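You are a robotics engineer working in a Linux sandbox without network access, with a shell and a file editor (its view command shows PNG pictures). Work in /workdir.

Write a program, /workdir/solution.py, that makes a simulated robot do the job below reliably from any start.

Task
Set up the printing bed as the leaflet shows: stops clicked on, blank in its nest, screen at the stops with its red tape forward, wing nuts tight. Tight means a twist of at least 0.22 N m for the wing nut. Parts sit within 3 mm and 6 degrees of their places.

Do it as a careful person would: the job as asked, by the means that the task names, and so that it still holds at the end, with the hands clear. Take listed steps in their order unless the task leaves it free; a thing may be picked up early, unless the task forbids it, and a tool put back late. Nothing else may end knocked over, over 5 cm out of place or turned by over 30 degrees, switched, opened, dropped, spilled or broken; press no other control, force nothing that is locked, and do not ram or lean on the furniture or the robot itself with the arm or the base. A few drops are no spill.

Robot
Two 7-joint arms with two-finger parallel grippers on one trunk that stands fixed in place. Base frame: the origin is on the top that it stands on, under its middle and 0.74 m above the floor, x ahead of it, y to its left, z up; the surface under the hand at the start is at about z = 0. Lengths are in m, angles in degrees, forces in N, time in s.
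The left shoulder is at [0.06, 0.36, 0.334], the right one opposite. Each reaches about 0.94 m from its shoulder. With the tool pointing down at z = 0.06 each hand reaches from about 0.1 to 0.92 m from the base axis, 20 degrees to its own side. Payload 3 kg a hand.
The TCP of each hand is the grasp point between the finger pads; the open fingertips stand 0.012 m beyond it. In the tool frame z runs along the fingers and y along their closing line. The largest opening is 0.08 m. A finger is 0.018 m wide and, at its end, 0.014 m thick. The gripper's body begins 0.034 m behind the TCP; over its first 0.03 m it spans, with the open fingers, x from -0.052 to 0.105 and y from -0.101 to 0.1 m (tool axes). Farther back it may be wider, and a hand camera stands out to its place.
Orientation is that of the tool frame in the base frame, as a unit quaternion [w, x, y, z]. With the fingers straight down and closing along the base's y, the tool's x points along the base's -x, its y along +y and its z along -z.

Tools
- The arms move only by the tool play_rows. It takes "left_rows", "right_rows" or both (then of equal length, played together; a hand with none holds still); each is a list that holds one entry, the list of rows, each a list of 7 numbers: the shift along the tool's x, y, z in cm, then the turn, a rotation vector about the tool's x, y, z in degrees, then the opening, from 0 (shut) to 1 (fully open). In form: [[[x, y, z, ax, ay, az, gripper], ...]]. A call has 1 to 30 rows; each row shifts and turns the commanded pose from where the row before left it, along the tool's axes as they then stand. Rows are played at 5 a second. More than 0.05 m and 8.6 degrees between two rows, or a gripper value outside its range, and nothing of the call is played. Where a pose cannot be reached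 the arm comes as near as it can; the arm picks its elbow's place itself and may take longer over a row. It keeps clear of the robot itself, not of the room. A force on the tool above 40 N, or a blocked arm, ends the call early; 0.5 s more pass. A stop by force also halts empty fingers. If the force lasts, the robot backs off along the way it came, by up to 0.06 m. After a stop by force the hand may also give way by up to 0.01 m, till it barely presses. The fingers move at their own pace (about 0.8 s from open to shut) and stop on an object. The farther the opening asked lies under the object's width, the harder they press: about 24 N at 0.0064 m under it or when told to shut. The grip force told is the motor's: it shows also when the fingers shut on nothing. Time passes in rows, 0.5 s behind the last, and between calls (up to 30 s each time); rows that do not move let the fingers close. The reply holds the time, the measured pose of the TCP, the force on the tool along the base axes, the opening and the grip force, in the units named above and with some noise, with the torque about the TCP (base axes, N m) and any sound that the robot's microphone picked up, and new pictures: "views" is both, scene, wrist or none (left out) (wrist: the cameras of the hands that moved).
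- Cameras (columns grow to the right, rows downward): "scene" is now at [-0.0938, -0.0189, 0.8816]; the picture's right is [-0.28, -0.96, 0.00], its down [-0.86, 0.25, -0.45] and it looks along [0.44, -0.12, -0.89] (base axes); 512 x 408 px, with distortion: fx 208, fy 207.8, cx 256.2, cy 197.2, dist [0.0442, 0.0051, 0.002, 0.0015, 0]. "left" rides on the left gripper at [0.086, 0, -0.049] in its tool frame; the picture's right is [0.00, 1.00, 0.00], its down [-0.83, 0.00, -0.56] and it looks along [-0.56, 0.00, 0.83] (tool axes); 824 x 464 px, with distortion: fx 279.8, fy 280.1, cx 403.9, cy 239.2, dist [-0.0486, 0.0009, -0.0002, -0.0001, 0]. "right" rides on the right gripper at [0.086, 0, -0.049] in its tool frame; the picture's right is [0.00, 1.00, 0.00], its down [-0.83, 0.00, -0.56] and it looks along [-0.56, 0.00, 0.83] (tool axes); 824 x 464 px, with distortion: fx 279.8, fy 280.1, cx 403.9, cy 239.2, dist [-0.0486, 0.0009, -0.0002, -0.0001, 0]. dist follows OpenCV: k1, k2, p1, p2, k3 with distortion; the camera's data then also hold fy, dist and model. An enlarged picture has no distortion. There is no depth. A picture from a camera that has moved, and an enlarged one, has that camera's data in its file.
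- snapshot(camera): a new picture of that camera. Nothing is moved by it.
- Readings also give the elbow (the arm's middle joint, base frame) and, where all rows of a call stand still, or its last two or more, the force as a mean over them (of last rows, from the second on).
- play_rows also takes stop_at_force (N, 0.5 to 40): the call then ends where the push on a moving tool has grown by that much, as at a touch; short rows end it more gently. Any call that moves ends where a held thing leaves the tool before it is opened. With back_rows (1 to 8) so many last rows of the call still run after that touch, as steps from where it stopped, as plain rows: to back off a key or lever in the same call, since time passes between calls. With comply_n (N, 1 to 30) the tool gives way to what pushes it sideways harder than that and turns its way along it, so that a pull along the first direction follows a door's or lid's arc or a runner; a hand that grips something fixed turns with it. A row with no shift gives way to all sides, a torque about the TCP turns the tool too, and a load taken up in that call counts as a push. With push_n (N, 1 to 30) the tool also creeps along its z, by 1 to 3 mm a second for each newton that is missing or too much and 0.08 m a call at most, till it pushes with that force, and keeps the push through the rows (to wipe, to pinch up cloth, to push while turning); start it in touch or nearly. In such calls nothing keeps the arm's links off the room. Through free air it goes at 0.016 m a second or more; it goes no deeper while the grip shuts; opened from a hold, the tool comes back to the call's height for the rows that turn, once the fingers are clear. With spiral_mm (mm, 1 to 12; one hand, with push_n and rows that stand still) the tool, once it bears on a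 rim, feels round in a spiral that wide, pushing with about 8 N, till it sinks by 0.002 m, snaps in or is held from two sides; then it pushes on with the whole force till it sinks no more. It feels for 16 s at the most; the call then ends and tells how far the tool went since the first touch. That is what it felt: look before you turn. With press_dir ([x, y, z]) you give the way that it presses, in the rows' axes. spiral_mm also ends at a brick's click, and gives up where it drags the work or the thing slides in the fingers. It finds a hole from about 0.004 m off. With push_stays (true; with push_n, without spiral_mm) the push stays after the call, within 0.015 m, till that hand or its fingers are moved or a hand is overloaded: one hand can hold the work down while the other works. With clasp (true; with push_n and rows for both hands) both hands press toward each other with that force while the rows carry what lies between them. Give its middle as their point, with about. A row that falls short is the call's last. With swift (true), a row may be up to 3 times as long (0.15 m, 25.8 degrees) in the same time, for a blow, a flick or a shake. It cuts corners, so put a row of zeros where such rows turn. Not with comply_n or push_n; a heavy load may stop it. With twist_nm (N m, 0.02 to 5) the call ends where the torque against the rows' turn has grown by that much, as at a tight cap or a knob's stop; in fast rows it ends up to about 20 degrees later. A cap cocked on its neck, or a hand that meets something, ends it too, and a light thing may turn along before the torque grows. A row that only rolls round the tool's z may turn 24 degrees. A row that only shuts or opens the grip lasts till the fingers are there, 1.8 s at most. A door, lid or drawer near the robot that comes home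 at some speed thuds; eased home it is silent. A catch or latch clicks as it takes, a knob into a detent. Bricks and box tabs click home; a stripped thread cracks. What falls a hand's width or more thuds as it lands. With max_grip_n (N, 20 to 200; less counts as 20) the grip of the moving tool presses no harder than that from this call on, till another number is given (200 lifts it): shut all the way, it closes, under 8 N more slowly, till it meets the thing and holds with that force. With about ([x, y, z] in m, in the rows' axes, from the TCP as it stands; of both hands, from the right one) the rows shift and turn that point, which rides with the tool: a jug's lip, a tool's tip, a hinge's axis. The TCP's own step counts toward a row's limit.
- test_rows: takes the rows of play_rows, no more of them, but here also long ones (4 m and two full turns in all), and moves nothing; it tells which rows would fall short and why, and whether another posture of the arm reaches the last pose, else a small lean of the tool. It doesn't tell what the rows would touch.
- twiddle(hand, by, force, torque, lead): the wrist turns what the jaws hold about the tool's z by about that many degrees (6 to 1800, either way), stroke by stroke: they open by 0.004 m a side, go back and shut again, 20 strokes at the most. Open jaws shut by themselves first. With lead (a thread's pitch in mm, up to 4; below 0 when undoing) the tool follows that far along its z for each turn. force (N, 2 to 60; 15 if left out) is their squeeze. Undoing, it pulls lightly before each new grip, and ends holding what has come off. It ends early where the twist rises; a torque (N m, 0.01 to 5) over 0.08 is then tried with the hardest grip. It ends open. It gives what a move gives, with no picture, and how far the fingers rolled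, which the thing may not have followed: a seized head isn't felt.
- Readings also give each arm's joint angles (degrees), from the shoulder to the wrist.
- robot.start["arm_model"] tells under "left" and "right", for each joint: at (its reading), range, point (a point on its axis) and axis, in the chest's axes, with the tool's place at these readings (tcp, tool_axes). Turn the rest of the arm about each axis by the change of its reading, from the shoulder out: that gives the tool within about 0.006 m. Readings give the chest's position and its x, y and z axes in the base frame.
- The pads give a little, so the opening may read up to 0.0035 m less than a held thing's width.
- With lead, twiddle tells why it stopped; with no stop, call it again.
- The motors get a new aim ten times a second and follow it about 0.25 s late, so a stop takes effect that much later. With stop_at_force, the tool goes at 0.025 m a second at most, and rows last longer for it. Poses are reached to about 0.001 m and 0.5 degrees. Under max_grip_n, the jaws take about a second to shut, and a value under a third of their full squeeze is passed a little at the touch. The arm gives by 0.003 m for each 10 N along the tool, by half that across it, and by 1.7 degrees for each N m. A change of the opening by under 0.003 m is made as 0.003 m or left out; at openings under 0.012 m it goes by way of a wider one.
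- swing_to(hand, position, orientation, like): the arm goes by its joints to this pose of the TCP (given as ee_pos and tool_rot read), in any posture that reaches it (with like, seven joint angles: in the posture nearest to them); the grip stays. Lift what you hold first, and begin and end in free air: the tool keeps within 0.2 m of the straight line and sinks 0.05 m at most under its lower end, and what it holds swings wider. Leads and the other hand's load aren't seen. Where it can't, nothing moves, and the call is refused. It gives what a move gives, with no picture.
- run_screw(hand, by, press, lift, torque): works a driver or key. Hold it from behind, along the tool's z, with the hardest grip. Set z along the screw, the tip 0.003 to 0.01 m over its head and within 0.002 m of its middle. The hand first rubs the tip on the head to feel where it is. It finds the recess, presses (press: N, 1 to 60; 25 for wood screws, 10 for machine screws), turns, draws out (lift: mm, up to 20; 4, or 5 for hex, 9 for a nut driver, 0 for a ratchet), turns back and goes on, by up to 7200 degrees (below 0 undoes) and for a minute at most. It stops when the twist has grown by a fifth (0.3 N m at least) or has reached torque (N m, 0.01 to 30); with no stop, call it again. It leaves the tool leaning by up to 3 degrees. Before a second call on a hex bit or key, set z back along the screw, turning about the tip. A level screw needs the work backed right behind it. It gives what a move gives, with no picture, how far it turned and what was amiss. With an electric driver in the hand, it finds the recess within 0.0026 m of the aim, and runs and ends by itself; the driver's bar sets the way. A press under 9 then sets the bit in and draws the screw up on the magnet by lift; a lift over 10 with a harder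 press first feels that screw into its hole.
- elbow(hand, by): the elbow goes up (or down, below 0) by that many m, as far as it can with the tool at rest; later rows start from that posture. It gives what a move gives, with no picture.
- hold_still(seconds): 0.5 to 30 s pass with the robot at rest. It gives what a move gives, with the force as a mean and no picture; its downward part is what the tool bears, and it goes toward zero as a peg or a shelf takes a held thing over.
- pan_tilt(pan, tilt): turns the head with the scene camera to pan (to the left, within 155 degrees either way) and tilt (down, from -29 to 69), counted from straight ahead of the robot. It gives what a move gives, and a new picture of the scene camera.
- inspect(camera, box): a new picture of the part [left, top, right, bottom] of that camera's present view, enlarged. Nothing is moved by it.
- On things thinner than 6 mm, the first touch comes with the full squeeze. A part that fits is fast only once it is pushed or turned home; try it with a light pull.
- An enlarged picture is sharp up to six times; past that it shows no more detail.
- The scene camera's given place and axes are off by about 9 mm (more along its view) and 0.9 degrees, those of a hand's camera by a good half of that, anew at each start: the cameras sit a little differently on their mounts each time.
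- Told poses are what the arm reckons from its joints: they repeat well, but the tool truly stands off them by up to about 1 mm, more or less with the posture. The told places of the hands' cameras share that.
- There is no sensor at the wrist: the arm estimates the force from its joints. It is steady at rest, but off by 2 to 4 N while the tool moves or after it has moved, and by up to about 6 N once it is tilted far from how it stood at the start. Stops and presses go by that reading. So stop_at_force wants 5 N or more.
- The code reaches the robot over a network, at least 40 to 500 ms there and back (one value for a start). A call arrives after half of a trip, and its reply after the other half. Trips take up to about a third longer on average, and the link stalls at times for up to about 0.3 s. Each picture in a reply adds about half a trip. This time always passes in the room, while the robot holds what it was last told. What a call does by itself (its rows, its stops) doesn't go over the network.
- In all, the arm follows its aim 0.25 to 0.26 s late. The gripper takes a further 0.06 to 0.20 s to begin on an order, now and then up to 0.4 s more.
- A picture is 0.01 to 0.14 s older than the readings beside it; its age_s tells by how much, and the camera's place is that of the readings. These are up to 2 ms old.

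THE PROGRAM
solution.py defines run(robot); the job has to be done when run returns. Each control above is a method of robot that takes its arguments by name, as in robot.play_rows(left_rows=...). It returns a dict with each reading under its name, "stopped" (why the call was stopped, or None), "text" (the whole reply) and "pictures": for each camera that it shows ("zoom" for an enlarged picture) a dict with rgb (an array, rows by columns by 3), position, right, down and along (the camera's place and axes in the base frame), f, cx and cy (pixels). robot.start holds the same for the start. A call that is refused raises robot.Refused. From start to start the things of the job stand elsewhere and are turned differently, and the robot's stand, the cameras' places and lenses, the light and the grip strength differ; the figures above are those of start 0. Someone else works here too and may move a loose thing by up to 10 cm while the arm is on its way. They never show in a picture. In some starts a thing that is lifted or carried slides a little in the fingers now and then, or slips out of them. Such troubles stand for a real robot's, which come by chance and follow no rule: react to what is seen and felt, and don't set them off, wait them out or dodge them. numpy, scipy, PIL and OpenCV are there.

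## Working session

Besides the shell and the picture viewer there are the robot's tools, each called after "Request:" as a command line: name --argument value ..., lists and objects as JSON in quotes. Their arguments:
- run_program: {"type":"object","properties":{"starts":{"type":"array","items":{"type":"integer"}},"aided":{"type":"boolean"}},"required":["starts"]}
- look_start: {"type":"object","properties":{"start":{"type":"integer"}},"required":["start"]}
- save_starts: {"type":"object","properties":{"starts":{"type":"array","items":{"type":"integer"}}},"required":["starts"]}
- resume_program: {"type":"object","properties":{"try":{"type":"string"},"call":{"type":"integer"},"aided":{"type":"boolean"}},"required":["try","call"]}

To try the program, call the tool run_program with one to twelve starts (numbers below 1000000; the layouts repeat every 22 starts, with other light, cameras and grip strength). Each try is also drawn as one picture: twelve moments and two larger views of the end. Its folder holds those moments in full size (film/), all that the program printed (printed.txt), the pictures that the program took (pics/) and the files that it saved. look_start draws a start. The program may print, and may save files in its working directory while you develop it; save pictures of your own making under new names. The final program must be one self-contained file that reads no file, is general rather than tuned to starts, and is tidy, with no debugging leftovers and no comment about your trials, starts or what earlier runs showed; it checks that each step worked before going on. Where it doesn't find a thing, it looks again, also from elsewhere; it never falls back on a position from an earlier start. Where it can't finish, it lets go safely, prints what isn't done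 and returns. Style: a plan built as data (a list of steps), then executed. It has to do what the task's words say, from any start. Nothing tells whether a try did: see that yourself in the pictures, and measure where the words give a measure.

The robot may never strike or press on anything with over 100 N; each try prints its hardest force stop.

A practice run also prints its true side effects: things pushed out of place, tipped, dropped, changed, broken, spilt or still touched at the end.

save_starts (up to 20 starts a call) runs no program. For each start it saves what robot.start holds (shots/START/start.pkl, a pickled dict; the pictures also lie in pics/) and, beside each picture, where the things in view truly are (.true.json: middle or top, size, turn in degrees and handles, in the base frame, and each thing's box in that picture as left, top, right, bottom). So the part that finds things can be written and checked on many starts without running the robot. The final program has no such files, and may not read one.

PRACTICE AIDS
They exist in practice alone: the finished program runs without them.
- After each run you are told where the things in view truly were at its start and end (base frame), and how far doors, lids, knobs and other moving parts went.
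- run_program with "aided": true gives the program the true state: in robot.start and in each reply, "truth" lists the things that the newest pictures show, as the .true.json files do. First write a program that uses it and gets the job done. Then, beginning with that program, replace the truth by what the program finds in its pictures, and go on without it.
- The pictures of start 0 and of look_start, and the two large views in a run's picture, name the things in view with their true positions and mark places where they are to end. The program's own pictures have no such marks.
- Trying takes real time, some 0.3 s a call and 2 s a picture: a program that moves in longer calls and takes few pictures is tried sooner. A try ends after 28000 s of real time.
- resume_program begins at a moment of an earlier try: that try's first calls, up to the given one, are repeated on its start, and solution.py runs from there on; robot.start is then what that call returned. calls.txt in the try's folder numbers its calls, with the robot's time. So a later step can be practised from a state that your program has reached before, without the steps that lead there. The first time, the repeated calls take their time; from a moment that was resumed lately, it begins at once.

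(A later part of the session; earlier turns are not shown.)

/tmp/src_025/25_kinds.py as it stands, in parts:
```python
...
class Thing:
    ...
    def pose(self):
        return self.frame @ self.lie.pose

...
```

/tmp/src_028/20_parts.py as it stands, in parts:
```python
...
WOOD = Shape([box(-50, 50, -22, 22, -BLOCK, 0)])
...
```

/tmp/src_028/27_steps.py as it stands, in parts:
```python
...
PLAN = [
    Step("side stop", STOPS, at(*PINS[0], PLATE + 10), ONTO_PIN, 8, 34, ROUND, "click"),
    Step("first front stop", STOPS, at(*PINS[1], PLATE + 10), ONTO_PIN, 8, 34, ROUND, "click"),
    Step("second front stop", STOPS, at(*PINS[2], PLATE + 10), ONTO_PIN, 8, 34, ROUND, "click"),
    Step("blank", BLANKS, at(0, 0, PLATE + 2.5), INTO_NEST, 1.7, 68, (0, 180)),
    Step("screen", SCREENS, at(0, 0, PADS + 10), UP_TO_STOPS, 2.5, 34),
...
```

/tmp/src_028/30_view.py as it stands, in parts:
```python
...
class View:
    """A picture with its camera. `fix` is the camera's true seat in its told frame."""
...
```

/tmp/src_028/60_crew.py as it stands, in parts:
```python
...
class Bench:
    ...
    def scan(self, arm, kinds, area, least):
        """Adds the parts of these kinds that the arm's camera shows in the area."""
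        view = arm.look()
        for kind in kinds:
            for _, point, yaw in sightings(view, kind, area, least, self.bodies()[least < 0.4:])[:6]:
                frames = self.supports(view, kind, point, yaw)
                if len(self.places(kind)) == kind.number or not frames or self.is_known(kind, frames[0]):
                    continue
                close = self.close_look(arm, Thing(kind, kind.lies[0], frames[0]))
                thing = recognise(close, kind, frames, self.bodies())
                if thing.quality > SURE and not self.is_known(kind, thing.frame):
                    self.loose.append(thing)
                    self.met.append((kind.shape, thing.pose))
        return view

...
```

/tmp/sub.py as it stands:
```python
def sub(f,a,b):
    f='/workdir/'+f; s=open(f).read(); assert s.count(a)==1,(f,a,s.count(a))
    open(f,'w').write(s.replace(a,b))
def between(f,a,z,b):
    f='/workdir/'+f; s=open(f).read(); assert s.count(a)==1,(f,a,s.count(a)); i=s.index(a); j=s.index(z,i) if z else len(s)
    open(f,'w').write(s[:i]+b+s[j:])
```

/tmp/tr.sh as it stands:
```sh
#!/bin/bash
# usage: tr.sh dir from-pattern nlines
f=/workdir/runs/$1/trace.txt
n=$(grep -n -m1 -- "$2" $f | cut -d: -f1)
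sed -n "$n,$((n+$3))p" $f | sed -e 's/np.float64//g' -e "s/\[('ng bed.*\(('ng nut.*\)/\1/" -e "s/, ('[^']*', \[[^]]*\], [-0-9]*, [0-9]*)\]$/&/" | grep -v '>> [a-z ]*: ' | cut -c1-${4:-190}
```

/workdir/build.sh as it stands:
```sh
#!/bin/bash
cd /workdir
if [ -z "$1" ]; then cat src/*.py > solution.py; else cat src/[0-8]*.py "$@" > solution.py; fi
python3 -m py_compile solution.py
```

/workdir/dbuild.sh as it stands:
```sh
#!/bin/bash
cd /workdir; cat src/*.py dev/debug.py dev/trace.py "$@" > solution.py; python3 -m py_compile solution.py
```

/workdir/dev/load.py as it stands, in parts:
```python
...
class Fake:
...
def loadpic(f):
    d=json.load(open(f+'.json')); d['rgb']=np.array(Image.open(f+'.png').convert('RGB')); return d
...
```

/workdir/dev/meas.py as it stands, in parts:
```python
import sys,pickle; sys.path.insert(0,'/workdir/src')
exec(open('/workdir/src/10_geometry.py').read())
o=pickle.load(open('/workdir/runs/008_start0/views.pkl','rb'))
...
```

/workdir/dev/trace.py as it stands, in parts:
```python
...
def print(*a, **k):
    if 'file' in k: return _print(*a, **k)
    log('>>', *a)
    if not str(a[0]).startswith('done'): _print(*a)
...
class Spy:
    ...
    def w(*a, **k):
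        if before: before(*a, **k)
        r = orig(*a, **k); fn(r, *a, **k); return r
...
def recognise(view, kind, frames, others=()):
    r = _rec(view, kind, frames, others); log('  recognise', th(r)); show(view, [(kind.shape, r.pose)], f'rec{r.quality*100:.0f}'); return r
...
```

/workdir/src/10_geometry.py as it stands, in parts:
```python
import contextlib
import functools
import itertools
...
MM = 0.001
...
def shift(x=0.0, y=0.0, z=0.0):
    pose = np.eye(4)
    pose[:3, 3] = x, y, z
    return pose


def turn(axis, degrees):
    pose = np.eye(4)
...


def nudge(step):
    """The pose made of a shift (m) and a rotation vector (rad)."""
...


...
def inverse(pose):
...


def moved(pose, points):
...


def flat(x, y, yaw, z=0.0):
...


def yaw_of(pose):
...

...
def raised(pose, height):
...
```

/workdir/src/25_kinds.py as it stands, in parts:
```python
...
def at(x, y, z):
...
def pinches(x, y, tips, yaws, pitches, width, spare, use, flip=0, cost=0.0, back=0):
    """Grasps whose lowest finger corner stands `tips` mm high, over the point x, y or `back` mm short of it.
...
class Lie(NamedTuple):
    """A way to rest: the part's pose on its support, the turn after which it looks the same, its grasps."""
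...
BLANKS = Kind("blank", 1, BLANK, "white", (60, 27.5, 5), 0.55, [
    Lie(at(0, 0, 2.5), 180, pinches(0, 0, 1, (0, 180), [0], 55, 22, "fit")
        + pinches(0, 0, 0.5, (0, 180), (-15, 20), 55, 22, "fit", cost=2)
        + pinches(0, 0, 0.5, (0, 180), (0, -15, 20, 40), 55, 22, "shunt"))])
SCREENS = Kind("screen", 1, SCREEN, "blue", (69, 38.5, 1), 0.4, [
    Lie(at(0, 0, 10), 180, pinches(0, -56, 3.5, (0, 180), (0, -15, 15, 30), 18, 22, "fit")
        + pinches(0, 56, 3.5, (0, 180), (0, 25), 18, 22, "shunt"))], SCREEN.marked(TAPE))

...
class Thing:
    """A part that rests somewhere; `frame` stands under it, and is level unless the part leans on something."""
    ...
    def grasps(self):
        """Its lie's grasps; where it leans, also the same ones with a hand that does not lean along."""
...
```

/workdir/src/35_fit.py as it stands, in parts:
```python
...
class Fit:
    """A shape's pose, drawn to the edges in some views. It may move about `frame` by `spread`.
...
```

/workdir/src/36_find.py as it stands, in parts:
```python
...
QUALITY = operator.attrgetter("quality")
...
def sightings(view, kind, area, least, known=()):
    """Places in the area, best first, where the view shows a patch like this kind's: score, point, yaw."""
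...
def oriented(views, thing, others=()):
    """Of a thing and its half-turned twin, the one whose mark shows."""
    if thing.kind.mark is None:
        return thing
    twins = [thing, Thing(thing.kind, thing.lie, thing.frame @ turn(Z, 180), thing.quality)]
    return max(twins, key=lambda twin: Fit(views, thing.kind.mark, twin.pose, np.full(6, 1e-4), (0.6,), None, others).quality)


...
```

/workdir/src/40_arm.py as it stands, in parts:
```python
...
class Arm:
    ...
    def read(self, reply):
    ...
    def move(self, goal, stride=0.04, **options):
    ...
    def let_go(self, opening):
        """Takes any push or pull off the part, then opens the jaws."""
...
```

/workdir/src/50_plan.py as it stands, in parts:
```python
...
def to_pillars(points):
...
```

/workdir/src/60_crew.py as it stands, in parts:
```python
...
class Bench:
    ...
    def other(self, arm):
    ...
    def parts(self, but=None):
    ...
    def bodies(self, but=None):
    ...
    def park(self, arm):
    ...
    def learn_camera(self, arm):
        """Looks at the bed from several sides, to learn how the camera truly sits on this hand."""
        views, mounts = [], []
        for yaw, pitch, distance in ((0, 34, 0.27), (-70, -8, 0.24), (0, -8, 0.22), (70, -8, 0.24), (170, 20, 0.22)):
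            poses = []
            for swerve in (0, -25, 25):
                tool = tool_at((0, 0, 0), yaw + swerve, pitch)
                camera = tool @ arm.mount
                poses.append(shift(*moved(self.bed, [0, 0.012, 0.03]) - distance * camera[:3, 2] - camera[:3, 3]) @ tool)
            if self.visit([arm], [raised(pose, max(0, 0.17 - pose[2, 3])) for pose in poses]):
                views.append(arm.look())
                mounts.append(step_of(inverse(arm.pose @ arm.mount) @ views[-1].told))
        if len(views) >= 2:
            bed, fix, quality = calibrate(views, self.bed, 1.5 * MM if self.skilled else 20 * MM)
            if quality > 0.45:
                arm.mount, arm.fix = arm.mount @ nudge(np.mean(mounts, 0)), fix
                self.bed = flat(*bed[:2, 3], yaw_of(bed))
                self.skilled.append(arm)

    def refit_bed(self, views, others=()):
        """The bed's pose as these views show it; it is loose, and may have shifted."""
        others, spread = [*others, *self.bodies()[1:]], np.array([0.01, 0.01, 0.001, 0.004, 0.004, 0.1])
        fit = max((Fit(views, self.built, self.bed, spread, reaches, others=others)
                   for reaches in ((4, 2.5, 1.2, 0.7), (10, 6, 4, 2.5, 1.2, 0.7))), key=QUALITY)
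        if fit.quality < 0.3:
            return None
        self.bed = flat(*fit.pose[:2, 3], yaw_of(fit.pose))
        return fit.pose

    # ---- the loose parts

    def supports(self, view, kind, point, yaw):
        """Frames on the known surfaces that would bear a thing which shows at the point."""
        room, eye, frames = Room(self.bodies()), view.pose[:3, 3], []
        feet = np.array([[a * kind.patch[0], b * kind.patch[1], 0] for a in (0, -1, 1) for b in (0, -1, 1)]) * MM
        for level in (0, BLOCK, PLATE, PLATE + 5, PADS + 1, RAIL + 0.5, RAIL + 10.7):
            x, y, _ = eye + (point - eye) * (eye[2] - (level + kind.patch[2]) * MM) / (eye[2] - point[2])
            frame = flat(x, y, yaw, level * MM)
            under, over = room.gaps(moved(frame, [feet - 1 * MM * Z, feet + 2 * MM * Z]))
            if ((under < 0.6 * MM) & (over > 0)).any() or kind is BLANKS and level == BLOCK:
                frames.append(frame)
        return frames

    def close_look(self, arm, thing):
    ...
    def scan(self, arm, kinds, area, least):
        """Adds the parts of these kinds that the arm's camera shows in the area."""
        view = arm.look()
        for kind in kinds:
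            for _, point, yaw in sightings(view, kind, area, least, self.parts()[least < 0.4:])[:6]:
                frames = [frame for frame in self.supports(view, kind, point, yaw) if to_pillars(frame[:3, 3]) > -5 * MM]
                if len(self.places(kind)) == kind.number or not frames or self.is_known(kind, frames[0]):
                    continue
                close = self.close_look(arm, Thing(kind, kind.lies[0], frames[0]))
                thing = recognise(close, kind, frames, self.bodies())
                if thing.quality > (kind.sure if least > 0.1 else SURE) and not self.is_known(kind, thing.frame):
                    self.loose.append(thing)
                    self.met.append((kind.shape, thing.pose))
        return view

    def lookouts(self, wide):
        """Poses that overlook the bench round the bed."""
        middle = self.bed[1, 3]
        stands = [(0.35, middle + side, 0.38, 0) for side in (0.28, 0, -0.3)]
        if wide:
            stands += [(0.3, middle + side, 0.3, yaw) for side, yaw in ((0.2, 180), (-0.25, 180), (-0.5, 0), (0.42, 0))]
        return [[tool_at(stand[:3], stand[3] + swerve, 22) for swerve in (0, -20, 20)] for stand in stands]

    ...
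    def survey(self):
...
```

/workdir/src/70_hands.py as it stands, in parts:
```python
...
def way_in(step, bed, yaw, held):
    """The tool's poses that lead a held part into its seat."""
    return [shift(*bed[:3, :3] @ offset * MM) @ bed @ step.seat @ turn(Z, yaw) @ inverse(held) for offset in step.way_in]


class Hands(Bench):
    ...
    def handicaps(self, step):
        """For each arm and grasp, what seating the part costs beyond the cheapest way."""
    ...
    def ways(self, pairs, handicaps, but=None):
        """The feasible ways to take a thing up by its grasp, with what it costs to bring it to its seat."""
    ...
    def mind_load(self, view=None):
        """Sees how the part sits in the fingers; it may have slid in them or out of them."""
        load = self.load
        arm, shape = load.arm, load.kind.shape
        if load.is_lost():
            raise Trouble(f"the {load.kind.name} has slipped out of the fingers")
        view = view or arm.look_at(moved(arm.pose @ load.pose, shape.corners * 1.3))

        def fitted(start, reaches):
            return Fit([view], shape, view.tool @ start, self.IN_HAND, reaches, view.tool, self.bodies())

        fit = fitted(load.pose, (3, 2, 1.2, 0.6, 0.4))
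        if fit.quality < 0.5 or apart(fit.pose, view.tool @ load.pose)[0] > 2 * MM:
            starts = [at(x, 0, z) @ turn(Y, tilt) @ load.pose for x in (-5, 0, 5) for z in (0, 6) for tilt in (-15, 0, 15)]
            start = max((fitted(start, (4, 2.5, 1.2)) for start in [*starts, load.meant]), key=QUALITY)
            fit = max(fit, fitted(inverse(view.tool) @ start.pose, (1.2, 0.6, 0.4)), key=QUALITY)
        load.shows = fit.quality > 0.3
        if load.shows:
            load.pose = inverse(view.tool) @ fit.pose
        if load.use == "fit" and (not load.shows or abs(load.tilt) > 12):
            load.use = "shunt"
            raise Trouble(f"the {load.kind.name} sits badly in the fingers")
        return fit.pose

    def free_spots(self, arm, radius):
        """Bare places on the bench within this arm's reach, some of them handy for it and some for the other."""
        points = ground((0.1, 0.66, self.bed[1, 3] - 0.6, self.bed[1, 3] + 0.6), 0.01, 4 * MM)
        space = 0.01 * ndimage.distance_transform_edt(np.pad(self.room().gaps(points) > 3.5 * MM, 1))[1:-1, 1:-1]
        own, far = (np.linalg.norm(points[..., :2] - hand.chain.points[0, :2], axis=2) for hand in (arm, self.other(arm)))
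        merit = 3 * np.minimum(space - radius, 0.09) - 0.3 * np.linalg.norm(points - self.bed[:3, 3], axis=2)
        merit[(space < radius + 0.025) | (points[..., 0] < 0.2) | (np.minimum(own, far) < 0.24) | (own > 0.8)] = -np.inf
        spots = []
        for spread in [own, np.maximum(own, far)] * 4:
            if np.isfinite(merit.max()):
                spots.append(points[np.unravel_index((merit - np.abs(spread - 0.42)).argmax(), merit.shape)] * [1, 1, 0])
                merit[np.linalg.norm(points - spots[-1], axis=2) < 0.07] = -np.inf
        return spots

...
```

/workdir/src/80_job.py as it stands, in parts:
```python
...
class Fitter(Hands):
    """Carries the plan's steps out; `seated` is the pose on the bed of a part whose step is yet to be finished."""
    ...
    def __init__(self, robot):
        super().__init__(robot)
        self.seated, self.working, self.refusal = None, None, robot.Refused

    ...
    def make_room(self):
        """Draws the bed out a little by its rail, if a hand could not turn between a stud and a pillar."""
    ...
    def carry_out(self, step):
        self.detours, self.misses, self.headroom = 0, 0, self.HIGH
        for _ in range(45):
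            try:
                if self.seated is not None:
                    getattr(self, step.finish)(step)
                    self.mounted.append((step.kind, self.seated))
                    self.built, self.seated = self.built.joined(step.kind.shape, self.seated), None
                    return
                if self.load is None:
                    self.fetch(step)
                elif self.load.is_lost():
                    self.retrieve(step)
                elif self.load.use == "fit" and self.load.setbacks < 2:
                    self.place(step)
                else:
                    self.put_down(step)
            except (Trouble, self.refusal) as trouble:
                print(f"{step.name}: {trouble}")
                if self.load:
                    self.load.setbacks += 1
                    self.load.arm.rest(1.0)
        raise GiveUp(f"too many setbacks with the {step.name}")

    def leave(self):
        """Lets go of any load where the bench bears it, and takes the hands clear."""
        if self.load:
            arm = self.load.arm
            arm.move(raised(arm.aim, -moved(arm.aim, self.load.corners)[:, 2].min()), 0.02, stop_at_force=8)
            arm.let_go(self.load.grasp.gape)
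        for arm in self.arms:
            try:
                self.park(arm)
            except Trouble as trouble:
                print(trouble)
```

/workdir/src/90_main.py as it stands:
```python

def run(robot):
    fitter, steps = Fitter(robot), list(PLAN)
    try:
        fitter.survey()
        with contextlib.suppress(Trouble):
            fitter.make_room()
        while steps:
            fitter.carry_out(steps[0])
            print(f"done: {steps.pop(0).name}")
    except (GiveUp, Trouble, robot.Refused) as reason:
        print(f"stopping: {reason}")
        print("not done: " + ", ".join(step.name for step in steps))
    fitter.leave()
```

```bash
cd /workdir; /tmp/tr.sh 034_start38 "PLACE screen" 60 200 | grep -v "recognise.*q0.[0-3]" | head -50; ls runs/034_start38 | grep -n nobed | head -3; grep -n " bed q" runs/034_start38/trace.txt | cut -c1-100 | head -14
```

```text
[ 270.4 #225] PLACE screen
[ 274.2 #226]  swing left True (334.8,-33.9,169.7 y-172.5 p15) [  44    7    8  135   16   47 -132] off plan 2.0
[ 275.3 #229]   held q0.68 w17.7 [-0.75  0.02  0.8 ] [-0.37  0.08 -0.07] tilt 0.1
[ 275.3 #230]   bed q0.86 b0.20 (324.5,-10.6,-0.5 y-172.6) [-0.64  1.77 -0.48] [0.08 0.04 0.12]
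[ 279.0 #234]   held q0.64 w17.7 [-0.02 -0.07 -0.49] [ 0.24  0.02 -0.1 ] tilt 0.2
[ 279.0 #234]   bed q0.00 b0.00 (324.5,-10.6,0.0 y-172.6) [0. 0. 0.] [0. 0. 0.]
[ 279.0 #234] TROUBLE the bed does not show well ('ng nut', [289, -263, 8], -84, 90)]
[ 281.0 #235] PLACE screen
[ 283.7 #237]  swing left True (335.4,-35.6,169.8 y-172.6 p15) [  42    8   10  134   16   48 -132] off plan 5.0
[ 284.9 #240]   held q0.69 w17.7 [-0.    0.07  0.51] [-0.21 -0.03  0.1 ] tilt 0.1
[ 284.9 #241]   bed q0.88 b0.20 (324.5,-10.5,-0.5 y-172.6) [-0.   -0.01 -0.47] [ 0.09  0.05 -0.02]
[ 288.7 #245]   held q0.64 w17.7 [-0.27 -0.06 -0.49] [ 0.26  0.04 -0.13] tilt 0.2
[ 288.7 #245]   bed q0.04 b0.11 (326.1,2.3,0.0 y-178.9) [ -3.2  -12.55   0.02] [ 0.   -0.   -6.32]
[ 288.7 #245] TROUBLE the bed does not show well ('ng nut', [289, -263, 8], -84, 90)]
[ 290.9 #246] PUT DOWN
[ 299.5 #248]  swing left True (395.8,-295.1,158.2 y-120.0 p15) [ 51  41  12  88   7  45 -66] off plan 1.0
[ 302.1 #253]   held q0.69 w17.7 [ 1.31  0.03 -0.35] [ 0.14 -0.09  0.24] tilt 0.1
[ 310.8 #261]  put screen/0(440.0,-330.6,0.0 y-120.2) q0.00 [('screen', [440, -329, 10], -120, 0)]
[ 310.8 #261]  ways screen/0(440.0,-330.6,0.0 y-120.2) q0.00 12 {'rfit': (2.5), 'rshunt': (11.2), 'lfit': (1.4)}
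[ 310.8 #261] TAKE left screen/0(440.0,-330.6,0.0 y-120.2) q0.00 fit tool (390.7,-304.0,17.4 y-120.2 p15)
[ 312.1 #262]  swing left True (395.1,-296.4,157.4 y-120.2 p15) [ 50  42  13  87   6  45 -65] off plan 1.0
[ 313.2 #265]   recognise screen/0(440.2,-329.8,0.0 y-120.1) q0.71
[ 313.2 #265]   located screen/0(440.2,-330.0,0.0 y-120.0) q0.78 [('screen', [440, -329, 10], -120, 0)]
[ 315.3 #267]   located screen/0(440.0,-329.8,0.0 y-120.0) q0.77 [('screen', [440, -329, 10], -120, 0)]
[ 319.5 #270]   shut 17.7 (390.8,-303.1,17.1 y-120.3 p15) F [ 0.3 -0.1 -1.9]
[ 321.3 #272]   held q0.66 w17.7 [0.53 0.12 0.18] [-0.13 -0.01  0.16] tilt -0.3
[ 321.3 #272] PLACE screen
[ 323.9 #273]  swing left True (335.8,-35.4,169.3 y-172.7 p15) [  44    7    8  135   16   47 -132] off plan 3.0
[ 325.1 #276]   held q0.68 w17.7 [0.53 0.09 0.48] [-0.22 -0.17  0.12] tilt -0.5
[ 325.1 #277]   bed q0.90 b0.20 (324.3,-10.4,-0.3 y-172.6) [ 0.17 -0.19 -0.29] [0.07 0.03 0.05]
[ 328.1 #281]   held q0.67 w17.7 [-0.02 -0.04 -0.07] [ 0.08 -0.04  0.01] tilt -0.6
[ 328.1 #281]   bed q0.27 b0.04 (324.1,-8.4,0.1 y-171.6) [-0.04 -1.96  0.05] [ 0.   -0.    0.95]
[ 328.1 #281] TROUBLE the bed does not show well ('ng nut', [289, -263, 8], -84, 90)]
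[ 330.4 #282] PLACE screen
[ 333.4 #284]  swing left True (335.7,-35.4,169.8 y-172.6 p14) [  41    7   11  135   15   47 -132] off plan 6.0
[ 334.6 #287]   held q0.68 w17.7 [0.02 0.04 0.07] [-0.05  0.04  0.01] tilt -0.5
[ 334.6 #288]   bed q0.88 b0.20 (324.4,-10.5,-0.4 y-172.6) [-0.09  0.11 -0.44] [ 0.08  0.05 -0.04]
[ 337.6 #292]   held q0.66 w17.7 [-0.04 -0.04 -0.06] [ 0.07 -0.04  0.01] tilt -0.6
[ 337.6 #292]   bed q0.00 b0.00 (324.4,-10.5,0.0 y-172.6) [-0.  0.  0.] [ 0.  0. -0.]
[ 337.6 #292] TROUBLE the bed does not show well ('ng nut', [289, -263, 8], -84, 90)]
[ 339.6 #293] PUT DOWN
[ 348.6 #295]  swing left True (394.5,-297.1,158.3 y-120.0 p14) [ 51  42  12  87   6  46 -65] off plan 1.0
[ 351.2 #300]   held q0.72 w17.7 [ 0.28  0.02 -0.39] [0.2  0.12 0.13] tilt -0.4
[ 359.5 #308]  put screen/0(440.0,-330.5,0.0 y-120.2) q0.00 [('screen', [440, -329, 10], -120, 0)]
[ 359.5 #308]  ways screen/0(440.0,-330.5,0.0 y-120.2) q0.00 12 {'rfit': (2.5), 'rshunt': (15.2), 'lfit': (1.4)}
[ 359.5 #308] TAKE left screen/0(440.0,-330.5,0.0 y-120.2) q0.00 fit tool (390.7,-304.0,17.4 y-120.2 p15)
[ 360.8 #309]  swing left True (395.1,-296.4,157.4 y-120.2 p15) [ 51  42  13  87   6  45 -65] off plan 1.0
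[ 361.9 #312]   recognise screen/0(440.6,-330.6,0.0 y-119.9) q0.75
[ 361.9 #312]   located screen/0(440.6,-330.7,0.0 y-119.9) q0.78 [('screen', [440, -329, 10], -120, 0)]
[ 363.8 #314]   located screen/0(440.4,-330.3,0.0 y-119.9) q0.78 [('screen', [440, -329, 10], -120, 0)]
29:o026_nobed.jpg
32:o029_nobed.jpg
37:o034_nobed.jpg
59:[ 106.1 #71]   bed q0.81 b1.00 (323.5,-8.6,-0.0 y-172.5) [-0.04 -1.71 -0.05] [ 0.11  0.13 -0.04]
61:[ 107.9 #74]   bed q0.73 b0.94 (323.0,-8.6,0.3 y-172.6) [ 0.49 -0.07  0.34] [ 0.19 -0.13 -0.06]
79:[ 146.8 #112]   bed q0.84 b1.00 (322.8,-8.8,0.9 y-172.5) [0.21 0.19 0.92] [ 0.06 -0.03  0.06]
81:[ 148.6 #115]   bed q0.84 b0.94 (322.5,-8.6,0.7 y-172.6) [ 0.3  -0.18  0.72] [ 0.06 -0.04 -0.02]
101:[ 192.4 #155]   bed q0.73 b0.93 (323.4,-9.8,0.4 y-172.5) [-0.79  1.27  0.42] [ 0.04 -0.12  0.01]
103:[ 194.2 #158]   bed q0.69 b0.89 (323.4,-9.9,0.1 y-172.6) [0.05 0.13 0.11] [ 0.12 -0.12 -0.03]
122:[ 234.4 #197]   bed q0.70 b0.62 (323.3,-9.1,0.1 y-172.5) [-0.06 -0.85  0.11] [ 0.02 -0.09  0.08]
124:[ 236.2 #200]   bed q0.68 b0.72 (323.1,-8.7,0.4 y-172.6) [ 0.19 -0.38  0.42] [ 0.22  0.04 -0.12]
129:[ 251.1 #211]   bed q0.76 b0.92 (323.7,-8.9,0.5 y-172.7) [-0.55  0.24  0.53] [ 0.01  0.06 -0.1 ]
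145:[ 275.3 #230]   bed q0.86 b0.20 (324.5,-10.6,-0.5 y-172.6) [-0.64  1.77 -0.48] [0.08 0.04 0.12]
147:[ 279.0 #234]   bed q0.00 b0.00 (324.5,-10.6,0.0 y-172.6) [0. 0. 0.] [0. 0. 0.]
153:[ 284.9 #241]   bed q0.88 b0.20 (324.5,-10.5,-0.5 y-172.6) [-0.   -0.01 -0.47] [ 0.09  0.05 -0.0
155:[ 288.7 #245]   bed q0.04 b0.11 (326.1,2.3,0.0 y-178.9) [ -3.2  -12.55   0.02] [ 0.   -0.   -6.3
173:[ 325.1 #277]   bed q0.90 b0.20 (324.3,-10.4,-0.3 y-172.6) [ 0.17 -0.19 -0.29] [0.07 0.03 0.05]
```

```bash
cd /workdir; grep -n -B9 "TROUBLE.*held up" runs/034_start15/trace.txt | sed -e 's/np.float64//g' -e "s/\[('ng bed.*\(('ng nut.*\)/\1/" | grep -v recognise | cut -c1-220
```

```text
212-[ 477.0 #358] REFUSED swing_to it found no way there; nothing moved
213-[ 477.0 #358]  swing left False (216.3,-329.9,162.0 y-144.5 p-1) [ 33  54  58  90 -49  66 -28] off plan 39.0
214-[ 479.1 #360] REFUSED swing_to it found no way there; nothing moved
215-[ 479.1 #360]  swing left False (235.5,-392.2,153.5 y163.5 p0) [ 29  76  80  82 -75  84 -36] off plan 73.0
216-[ 479.1 #361] REFUSED swing_to it found no way there; nothing moved
217-[ 479.1 #361]  swing left False (218.3,-366.6,158.6 y-171.7 p-0) [ 29  76  80  82 -75  84 -36] off plan 56.0
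218-[ 479.1 #362] REFUSED swing_to it found no way there; nothing moved
219-[ 479.1 #362]  swing left False (215.6,-349.5,160.4 y-158.4 p-1) [ 29  76  80  82 -75  84 -36] off plan 59.0
220-[ 481.0 #363]    left hand out of reach, approached as far as the arm can: row 1 (row 1: the arm would meet the other arm; short by 0.01 m and 7.0 degrees)
221:[ 481.0 #363] TROUBLE the left hand was held up ('ng nut', [235, -393, 8], -15, 90)]
--
316-[ 829.5 #614] REFUSED swing_to it found no way there; nothing moved
317-[ 829.5 #614]  swing left False (235.5,-392.2,153.5 y163.5 p0) [  31   34   35  103  -25   51 -108] off plan 41.0
318-[ 831.5 #615]  swing left True (308.5,-319.1,169.3 y168.5 p0) [  45   46   33   82  -26   59 -108] off plan 1.0
319-[ 831.5 #616] REFUSED swing_to it found no way there; nothing moved
320-[ 831.5 #616]  swing left False (235.5,-392.2,153.5 y163.5 p0) [  45   46   33   82  -26   59 -108] off plan 21.0
321-[ 833.2 #617]  swing left True (274.6,-359.5,163.0 y166.0 p0) [  51   52   33   72  -28   63 -108] off plan 2.0
322-[ 833.2 #618] REFUSED swing_to it found no way there; nothing moved
323-[ 833.2 #618]  swing left False (235.5,-392.2,153.5 y163.5 p0) [  51   52   33   72  -28   63 -108] off plan 10.0
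324-[ 835.6 #619]    left hand out of reach, approached as far as the arm can: row 2 (row 2: the arm would meet the other arm; short by 0.017 m and 1.0 degrees)
325:[ 835.6 #619] TROUBLE the left hand was held up ('ng nut', [235, -393, 8], -15, 90)]
```

View /workdir/runs/034_start38/o026_nobed.jpg

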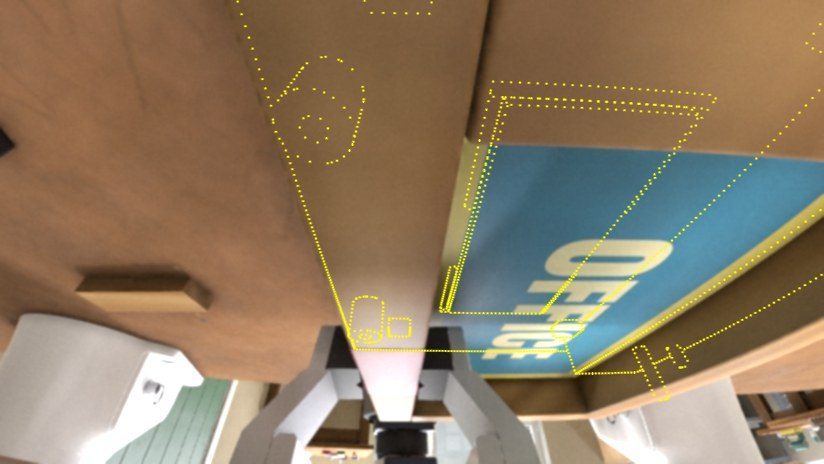

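```bash
cd /workdir; grep -h -A8 "PLACE screen" runs/03[34]_start*/trace.txt | grep -E "swing| bed q" | cut -c15-75 | awk '/swing/{printf "\n%s %s %s |", $2,$5,$6} /bed q/{printf " %s %s", $2,$3}' | sort | uniq | head -50; echo; grep -n -B12 -A6 "lower" runs/034_start38/trace.txt | sed -n '/2[0-9][0-9]-/p' | grep -E "bed q|lower|ease|confirm" | cut -c1-150 | head
```

```text
left y-0.5 p-16) | q0.89 b0.32 q0.94 b0.12 q0.78 b0.51
left y-12.1 p-30) | q0.82 b0.44 q0.73 b0.35 q0.71 b0.45
left y-172.4 p15) | q0.87 b0.21 q0.00 b0.00
left y-172.4 p15) | q0.89 b0.20 q0.00 b0.00
left y-172.5 p15) | q0.86 b0.20 q0.00 b0.00
left y-172.5 p15) | q0.87 b0.20 q0.20 b0.05
left y-172.6 p14) | q0.88 b0.20 q0.00 b0.00
left y-172.6 p15) | q0.87 b0.20 q0.00 b0.00
left y-172.6 p15) | q0.87 b0.20 q0.56 b0.01 q0.46 b0.01
left y-172.6 p15) | q0.88 b0.20 q0.04 b0.11
left y-172.6 p15) | q0.90 b0.20 q0.00 b0.00
left y-172.7 p15) | q0.87 b0.19 q0.00 b0.00
left y-172.7 p15) | q0.88 b0.20 q0.13 b0.02
left y-172.7 p15) | q0.89 b0.19 q0.20 b0.01
left y-172.7 p15) | q0.90 b0.20 q0.27 b0.04
left y-172.8 p15) | q0.86 b0.19 q0.04 b0.11
left y-6.3 p-30) | q0.75 b0.40 q0.69 b0.33
left y-6.8 p-30) | q0.81 b0.42 q0.70 b0.33
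left y-74.5 p21) |
left y-74.8 p21) |
left y-8.6 p0) | q0.84 b0.44 q0.92 b0.13 q0.77 b0.30
left y-90.0 p-30) | q0.91 b0.44 q0.75 b0.32 q0.74 b0.36
left y-92.9 p15) | q0.93 b0.22 q0.97 b0.08 q0.85 b0.31
left y10.2 p-0) | q0.81 b0.42 q0.93 b0.11
left y8.9 p-30) |
left y8.9 p-30) | q0.87 b0.42 q0.74 b0.36
right y-1.3 p-15) | q0.81 b0.49 q0.75 b0.28 q0.76 b0.28
right y-1.3 p-30) | q0.87 b0.44 q0.78 b0.31 q0.77 b0.52
right y-12.7 p-15) | q0.86 b0.44 q0.90 b0.15 q0.72 b0.47
right y-168.7 p0) | q0.89 b0.38 q0.80 b0.10 q0.71 b0.32
right y-74.9 p-30) | q0.87 b0.39 q0.81 b0.33 q0.79 b0.47
right y10.3 p-30) | q0.90 b0.45 q0.83 b0.34 q0.76 b0.49
right y10.8 p-0) | q0.85 b0.32 q0.86 b0.10 q0.72 b0.32
right y17.1 p-15) | q0.85 b0.45 q0.89 b0.13
right y5.9 p-30) | q0.82 b0.44 q0.78 b0.33 q0.77 b0.51
right y62.6 p4) |
right y86.7 p-30) | q0.86 b0.36 q0.81 b0.32 q0.78 b0.35
right y90.1 p-31) | q0.92 b0.38 q0.79 b0.32 q0.67 b0.49
right y90.5 p-30) | q0.91 b0.35 q0.80 b0.32 q0.79 b0.34
```

```bash
cd /workdir; cat > /tmp/e2.py <<'EOF'
exec(open('/tmp/sub.py').read())
between('src/60_crew.py','    def refit_bed','    # ---- the loose parts','''    def refit_bed(self, views, others=()):
        """The bed's pose as these views show it, for it is loose; as last seen, if the other bodies hide it."""
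        others, spread = [*others, *self.bodies()[1:]], np.array([0.01, 0.01, 0.001, 0.004, 0.004, 0.1])
        fits = [Fit(views, self.built, self.bed, spread, reaches, others=others)
                for reaches in ((4, 2.5, 1.2, 0.7), (10, 6, 4, 2.5, 1.2, 0.7))]
        fit = max(fits, key=QUALITY)
        if min(fit.bared, fits[0].bared) < 0.07:
            return self.bed
        if fit.quality < 0.3:
            return None
        self.bed = flat(*fit.pose[:2, 3], yaw_of(fit.pose))
        return fit.pose

''')
sub('src/25_kinds.py','''    Lie(at(0, 0, 10), 180, pinches(0, -56, 3.5, (0, 180), (0, -15, 15, 30), 18, 22, "fit")
''','''    Lie(at(0, 0, 10), 180, pinches(0, -56, 3.5, (0, 180), (0, -15), 18, 22, "fit")
        + pinches(0, -56, 3.5, (0, 180), (15, 30), 18, 22, "fit", cost=1)
''')
EOF
python3 /tmp/e2.py; ls runs/033_start2/pics | grep -E "^(19[0-9]|2[01][0-9])_.*png" | tr '\n' ' '; sed -n 191,198p runs/033_start2/calls.txt | cut -c1-120; grep -m2 "camera" runs/033_start2/trace.txt
```

```text
213_zoom.png 215_zoom.png 191 226.5 s play_rows
192 228.1 s hold_still
193 229.8 s play_rows
194 229.9 s snapshot
195 230.2 s inspect
196 230.5 s inspect
197 234.1 s swing_to
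198 236.8 s swing_to
[  35.7 #20] camera right True [-1.51 -3.05 -6.2 ] [-0.21 -0.04  0.04] (335.6,-93.4,0.0 y9.8)
[  64.3 #36] camera left True [ 4.47 -3.94 -7.39] [-0.42 -0.48  0.14] (335.7,-94.7,0.0 y9.1)
```

```bash
cd /workdir; ls runs/033_start2/pics | grep png | sed -n 28,52p | tr '\n' ' '; ls runs/033_start15/pics | grep png | sed -n 30,60p | tr '\n' ' '
```

```text
076_zoom.png 082_zoom.png 086_zoom.png 087_left.png 089_zoom.png 091_left.png 1000_right.png 1001_zoom.png 1002_zoom.png 1003_zoom.png 1004_zoom.png 1005_zoom.png 1006_zoom.png 1009_right.png 1010_zoom.png 1011_zoom.png 1012_zoom.png 1013_zoom.png 1014_zoom.png 1019_left.png 1020_zoom.png 1021_zoom.png 1022_zoom.png 1023_zoom.png 1024_zoom.png 093_zoom.png 094_left.png 096_zoom.png 098_left.png 129_zoom.png 131_zoom.png 137_zoom.png 141_zoom.png 142_left.png 144_zoom.png 145_left.png 175_zoom.png 177_zoom.png 182_zoom.png 187_zoom.png 188_left.png 190_zoom.png 191_left.png 219_zoom.png 222_zoom.png 227_zoom.png 230_left.png 235_right.png 238_right.png 241_right.png 242_zoom.png 246_right.png 247_zoom.png 248_zoom.png 249_zoom.png 250_zoom.png 
```

```bash
cd /workdir; ls runs/033_start2/pics | grep png | sort -n | awk -F_ '$1>165 && $1<235' | tr '\n' ' '; cat > /tmp/tb.py <<'EOF'
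exec(open('/workdir/dev/load.py').read())
import os
d='/workdir/runs/033_start2/pics/'
fs=sorted(glob.glob(d+'*.png'),key=lambda f:int(os.path.basename(f).split('_')[0]))
fs=[f[:-4] for f in fs if 165<int(os.path.basename(f).split('_')[0])<300 and 'zoom' not in f]
fix={'right':nudge(np.r_[np.array([-1.51,-3.05,-6.2])*MM,np.radians([-.21,-.04,.04])]),'left':nudge(np.r_[np.array([4.47,-3.94,-7.39])*MM,np.radians([-.42,-.48,.14])])}
b=Fitter(Fake(2)); b.bed=flat(.3356,-.094,9.5); b.fixed=[(WOOD,flat(.2567,.1277,65.2,.012))]
for f in fs[:9]:
    v=View(loadpic(f),fix[f.split('_')[-1]])
    out=[]
    for s,p,yaw in sightings(v,BLANKS,(0,.72,-.7,.5),0.2,b.parts()[1:])[:3]:
        fr=[x for x in b.supports(v,BLANKS,p,yaw) if to_pillars(x[:3,3])>-5*MM]
        if fr:
            t=recognise(v,BLANKS,fr,b.bodies()); out.append((round(float(s),2),(t.frame[:3,3]*1000).round().tolist(),round(t.quality,2)))
    print(os.path.basename(f),(v.pose[:3,3]*1000).round(),out)
t=Thing(BLANKS,BLANKS.lies[0],flat(.255,.131,65,.012)); b.loose=[t]; b.skilled=b.arms
print([(w.arm.name,w.grasp.use,round(w.cost,1)) for w in b.ways([(t,g) for g in t.grasps()],b.handicaps(PLAN[3]),but=t)][:6])
EOF
python3 /tmp/tb.py 2>&1 | sed 's/np.float64//g'
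```

```text
170_zoom.png 172_zoom.png 177_zoom.png 182_zoom.png 183_right.png 185_zoom.png 186_right.png 213_zoom.png 215_zoom.png 223_right.png 224_zoom.png 225_zoom.png 231_left.png 234_left.png 183_right [ 498. -144.  211.] [(0.98, [256.0, 129.0, 12.0], (0.85)), (0.5, [235.0, 83.0, 12.0], (0.56)), (0.43, [270.0, 160.0, 12.0], (0.49))]
186_right [ 498. -140.  115.] [(0.55, [47.0, 269.0, 12.0], (0.43)), (0.42, [236.0, 92.0, 12.0], (0.32)), (0.37, [278.0, 121.0, 12.0], (0.4))]
223_right [294. 212. 222.] [(0.99, [254.0, 131.0, 12.0], (0.9)), (0.52, [272.0, 168.0, 12.0], (0.45)), (0.51, [339.0, -310.0, 12.0], (0.41))]
231_left [283. -90. 464.] [(0.98, [258.0, 131.0, 12.0], (0.91)), (0.51, [238.0, 91.0, 12.0], (0.44)), (0.5, [270.0, 158.0, 10.0], (0.64))]
234_left [289. 213. 464.] [(0.98, [255.0, 132.0, 12.0], (0.95)), (0.5, [237.0, 96.0, 12.0], (0.41))]
241_right [ 284. -395.  463.] [(0.98, [255.0, 132.0, 12.0], (0.73)), (0.58, [12.0, 281.0, 12.0], (0.44)), (0.51, [234.0, 87.0, 12.0], (0.4))]
242_right [ 284. -395.  463.] [(0.98, [255.0, 132.0, 12.0], (0.73)), (0.58, [12.0, 280.0, 12.0], (0.35)), (0.51, [233.0, 84.0, 12.0], (0.37))]
245_right [ 289. -118.  463.] [(0.98, [255.0, 131.0, 12.0], (0.89)), (0.51, [236.0, 91.0, 12.0], (0.44)), (0.5, [267.0, 159.0, 12.0], (0.5))]
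249_left [288. 213. 464.] [(0.93, [255.0, 132.0, 12.0], (0.94)), (0.51, [708.0, 129.0, 0.0], (0.4))]
[('left', 'fit', (12.8)), ('left', 'fit', (9.8)), ('left', 'fit', (14.2)), ('left', 'fit', (7.1)), ('left', 'shunt', (13.2)), ('left', 'shunt', (17.5))]
```

```bash
cd /workdir; ./build.sh; awk 'length>120{print FILENAME": "FNR": "length}' src/*.py; python3 -m pyflakes solution.py 2>&1 | head; python3 -m pycodestyle --max-line-length=120 solution.py 2>&1 | head -3; python3 - <<'EOF'
import ast,re,collections
s=open('/workdir/solution.py').read(); t=ast.parse(s)
names=collections.Counter(re.findall(r'[A-Za-z_]\w*',s))
defs=set()
for n in ast.walk(t):
    if isinstance(n,(ast.FunctionDef,ast.ClassDef)): defs.add(n.name)
    if isinstance(n,ast.Name) and isinstance(n.ctx,ast.Store): defs.add(n.id)
    if isinstance(n,ast.Attribute) and isinstance(n.ctx,ast.Store): defs.add(n.attr)
    if isinstance(n,ast.arg): defs.add(n.arg)
print([d for d in defs if names[d]<2])
for f in ast.walk(t):
    if isinstance(f,ast.FunctionDef):
        loads={n.id for n in ast.walk(f) if isinstance(n,ast.Name) and isinstance(n.ctx,ast.Load)}
        st={n.id for n in ast.walk(f) if isinstance(n,ast.Name) and isinstance(n.ctx,ast.Store)}|{a.arg for a in f.args.args}
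        u=st-loads-{'_','self'}
        if u: print(f.name,u)
attrs={n.attr for n in ast.walk(t) if isinstance(n,ast.Attribute) and isinstance(n.ctx,ast.Store)}
ld={n.attr for n in ast.walk(t) if isinstance(n,ast.Attribute) and isinstance(n.ctx,ast.Load)}
print(attrs-ld)
EOF
```

```text
src/36_find.py: 148: 126
src/60_crew.py: 131: 121
src/60_crew.py: 189: 121
src/70_hands.py: 36: 121
src/70_hands.py: 180: 123
src/70_hands.py: 195: 122
src/70_hands.py: 201: 121
python3.13: No module named pyflakes
python3.13: No module named pycodestyle
['run']
set()
```

```bash
cd /workdir; cat > /tmp/e3.py <<'EOF'
exec(open('/tmp/sub.py').read())
sub('src/10_geometry.py','import contextlib\n','''"""Sets up the printing bed: three stops, the blank, the screen, two straps and two wing nuts.

The hand cameras find each part by its colour and fix its pose by fitting its known shape to the edges in the picture.
PLAN lists the steps. For each one a hand takes a part (setting it down once more if it lies badly for its seat),
lines it up over the seat by sight, leads it in by feel and finishes the step: a stop is pressed till it clicks, a
wing nut is turned till it is tight, and any other part is checked by sight. After a setback the step starts afresh
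from what is then seen.
"""
import contextlib
''')
sub('src/36_find.py','''    return max(twins, key=lambda twin: Fit(views, thing.kind.mark, twin.pose, np.full(6, 1e-4), (0.6,), None, others).quality)''',
'''    marks = [Fit(views, thing.kind.mark, twin.pose, np.full(6, 1e-4), (0.6,), others=others) for twin in twins]
    return twins[np.argmax([mark.quality for mark in marks])]''')
sub('src/60_crew.py','''        views, mounts = [], []
''','''        views, mounts, middle = [], [], moved(self.bed, [0, 0.012, 0.03])
''')
sub('src/60_crew.py','poses.append(shift(*moved(self.bed, [0, 0.012, 0.03]) - distance','poses.append(shift(*middle - distance')
sub('src/60_crew.py','''            stands += [(0.3, middle + side, 0.3, yaw) for side, yaw in ((0.2, 180), (-0.25, 180), (-0.5, 0), (0.42, 0))]''',
'''            stands += [(0.3, middle + side, 0.3, yaw)
                       for side, yaw in ((0.2, 180), (-0.25, 180), (-0.5, 0), (0.42, 0))]''')
sub('src/70_hands.py','''    return [shift(*bed[:3, :3] @ offset * MM) @ bed @ step.seat @ turn(Z, yaw) @ inverse(held) for offset in step.way_in]''',
'''    return [bed @ at(*offset) @ step.seat @ turn(Z, yaw) @ inverse(held) for offset in step.way_in]''')
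sub('src/70_hands.py','''            starts = [at(x, 0, z) @ turn(Y, tilt) @ load.pose for x in (-5, 0, 5) for z in (0, 6) for tilt in (-15, 0, 15)]''',
'''            starts = [at(x, 0, z) @ turn(Y, tilt) @ load.pose
                      for x in (-5, 0, 5) for z in (0, 6) for tilt in (-15, 0, 15)]''')
sub('src/70_hands.py','''        own, far = (np.linalg.norm(points[..., :2] - hand.chain.points[0, :2], axis=2) for hand in (arm, self.other(arm)))''',
'''        own, far = (np.linalg.norm((points - hand.chain.points[0])[..., :2], axis=2) for hand in (arm, self.other(arm)))''')
sub('src/70_hands.py','''                spots.append(points[np.unravel_index((merit - np.abs(spread - 0.42)).argmax(), merit.shape)] * [1, 1, 0])''',
'''                best = np.unravel_index((merit - np.abs(spread - 0.42)).argmax(), merit.shape)
                spots.append(points[best] * [1, 1, 0])''')
sub('src/80_job.py','self.seated, self.working, self.refusal = None, None, robot.Refused','''self.seated, self.working = None, None
        self.setbacks = Trouble, ValueError, robot.Refused''')
sub('src/80_job.py','except (Trouble, self.refusal) as trouble:','except self.setbacks as trouble:')
between('src/80_job.py','    def leave(self):',None,'''    def leave(self):
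        """Lets go of any load where something bears it, and takes the hands clear."""
        if self.load:
            arm = self.load.arm
            with contextlib.suppress(*self.setbacks):
                arm.move(raised(arm.aim, -moved(arm.aim, self.load.corners)[:, 2].min()), 0.02, stop_at_force=8)
            arm.let_go(self.load.grasp.gape)
        for arm in self.arms:
            try:
                self.park(arm)
            except self.setbacks as trouble:
                print(f"the {arm.name} hand stays where it is: {trouble}")
''')
open('/workdir/src/90_main.py','w').write('''

def run(robot):
    fitter, steps = Fitter(robot), list(PLAN)
    try:
        fitter.survey()
        with contextlib.suppress(*fitter.setbacks):
            fitter.make_room()
        while steps:
            fitter.carry_out(steps[0])
            print(f"done: {steps.pop(0).name}")
    except (GiveUp, *fitter.setbacks) as reason:
        print(f"stopping: {reason}")
        print("not done: " + ", ".join(step.name for step in steps))
    fitter.leave()
''')
EOF
python3 /tmp/e3.py; sed -i 's/self.setbacks = Trouble, ValueError/self.mishaps = Trouble, ValueError/; s/\*self\.setbacks/*self.mishaps/; s/except self\.setbacks/except self.mishaps/' src/80_job.py; sed -i 's/fitter\.setbacks/fitter.mishaps/' src/90_main.py; grep -n "mishaps\|setbacks" src/*.py; awk 'length>120{print FILENAME": "FNR": "length}' src/*.py; ./dbuild.sh; python3 dev/t_job.py 9 5
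```

```text
src/70_hands.py:19:        self.use, self.setbacks, self.shows = grasp.use, 0, True
src/70_hands.py:239:        if load.setbacks < 6:
src/80_job.py:14:        self.mishaps = Trouble, ValueError, robot.Refused
src/80_job.py:257:                elif self.load.use == "fit" and self.load.setbacks < 2:
src/80_job.py:261:            except self.mishaps as trouble:
src/80_job.py:264:                    self.load.setbacks += 1
src/80_job.py:266:        raise GiveUp(f"too many setbacks with the {step.name}")
src/80_job.py:272:            with contextlib.suppress(*self.mishaps):
src/80_job.py:278:            except self.mishaps as trouble:
src/90_main.py:7:        with contextlib.suppress(*fitter.mishaps):
src/90_main.py:12:    except (GiveUp, *fitter.mishaps) as reason:
src/60_crew.py: 189: 121

 9: sstop r f 0.3 | fstop r f 0.3 | sstop r f 0.9 | bblan r f 1.1 | sscre l f 4.4 | fstra r f 1.7 | sstra l f 2.9 | fnut l r 11.2 put 1.3 l f 0.7 | snut l s 22.5 put 2.1 r r 4.8 put 1.2 l f 1.5 | 
 5: sstop l f 1.5 | fstop l f 1.3 | sstop l f 1.6 | bblan l f 2.8 | sscre l f 3.9 | fstra l f 4.2 | sstra l s 7.1 put 1.1 l f 2.0 | fnut r r 5.0 put 1.3 l f 0.7 | LOW snut r s 10.2 put 1.1LOW  l r 4.8 put 1.3LOW  l f 0.9 | 
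```

```bash
cd /workdir; sed -n 189p src/60_crew.py; cat > /tmp/e4.py <<'EOF'
exec(open('/tmp/sub.py').read())
sub('src/60_crew.py','''                frames = [frame for frame in self.supports(view, kind, point, yaw) if to_pillars(frame[:3, 3]) > -5 * MM]
''','''                frames = self.supports(view, kind, point, yaw)
''')
sub('src/60_crew.py','''                frames.append(frame)
        return frames
''','''                frames.append(frame)
        return [frame for frame in frames if to_pillars(frame[:3, 3]) > -5 * MM]
''')
EOF
python3 /tmp/e4.py; ./dbuild.sh
```

```text
                frames = [frame for frame in self.supports(view, kind, point, yaw) if to_pillars(frame[:3, 3]) > -5 * MM]
```

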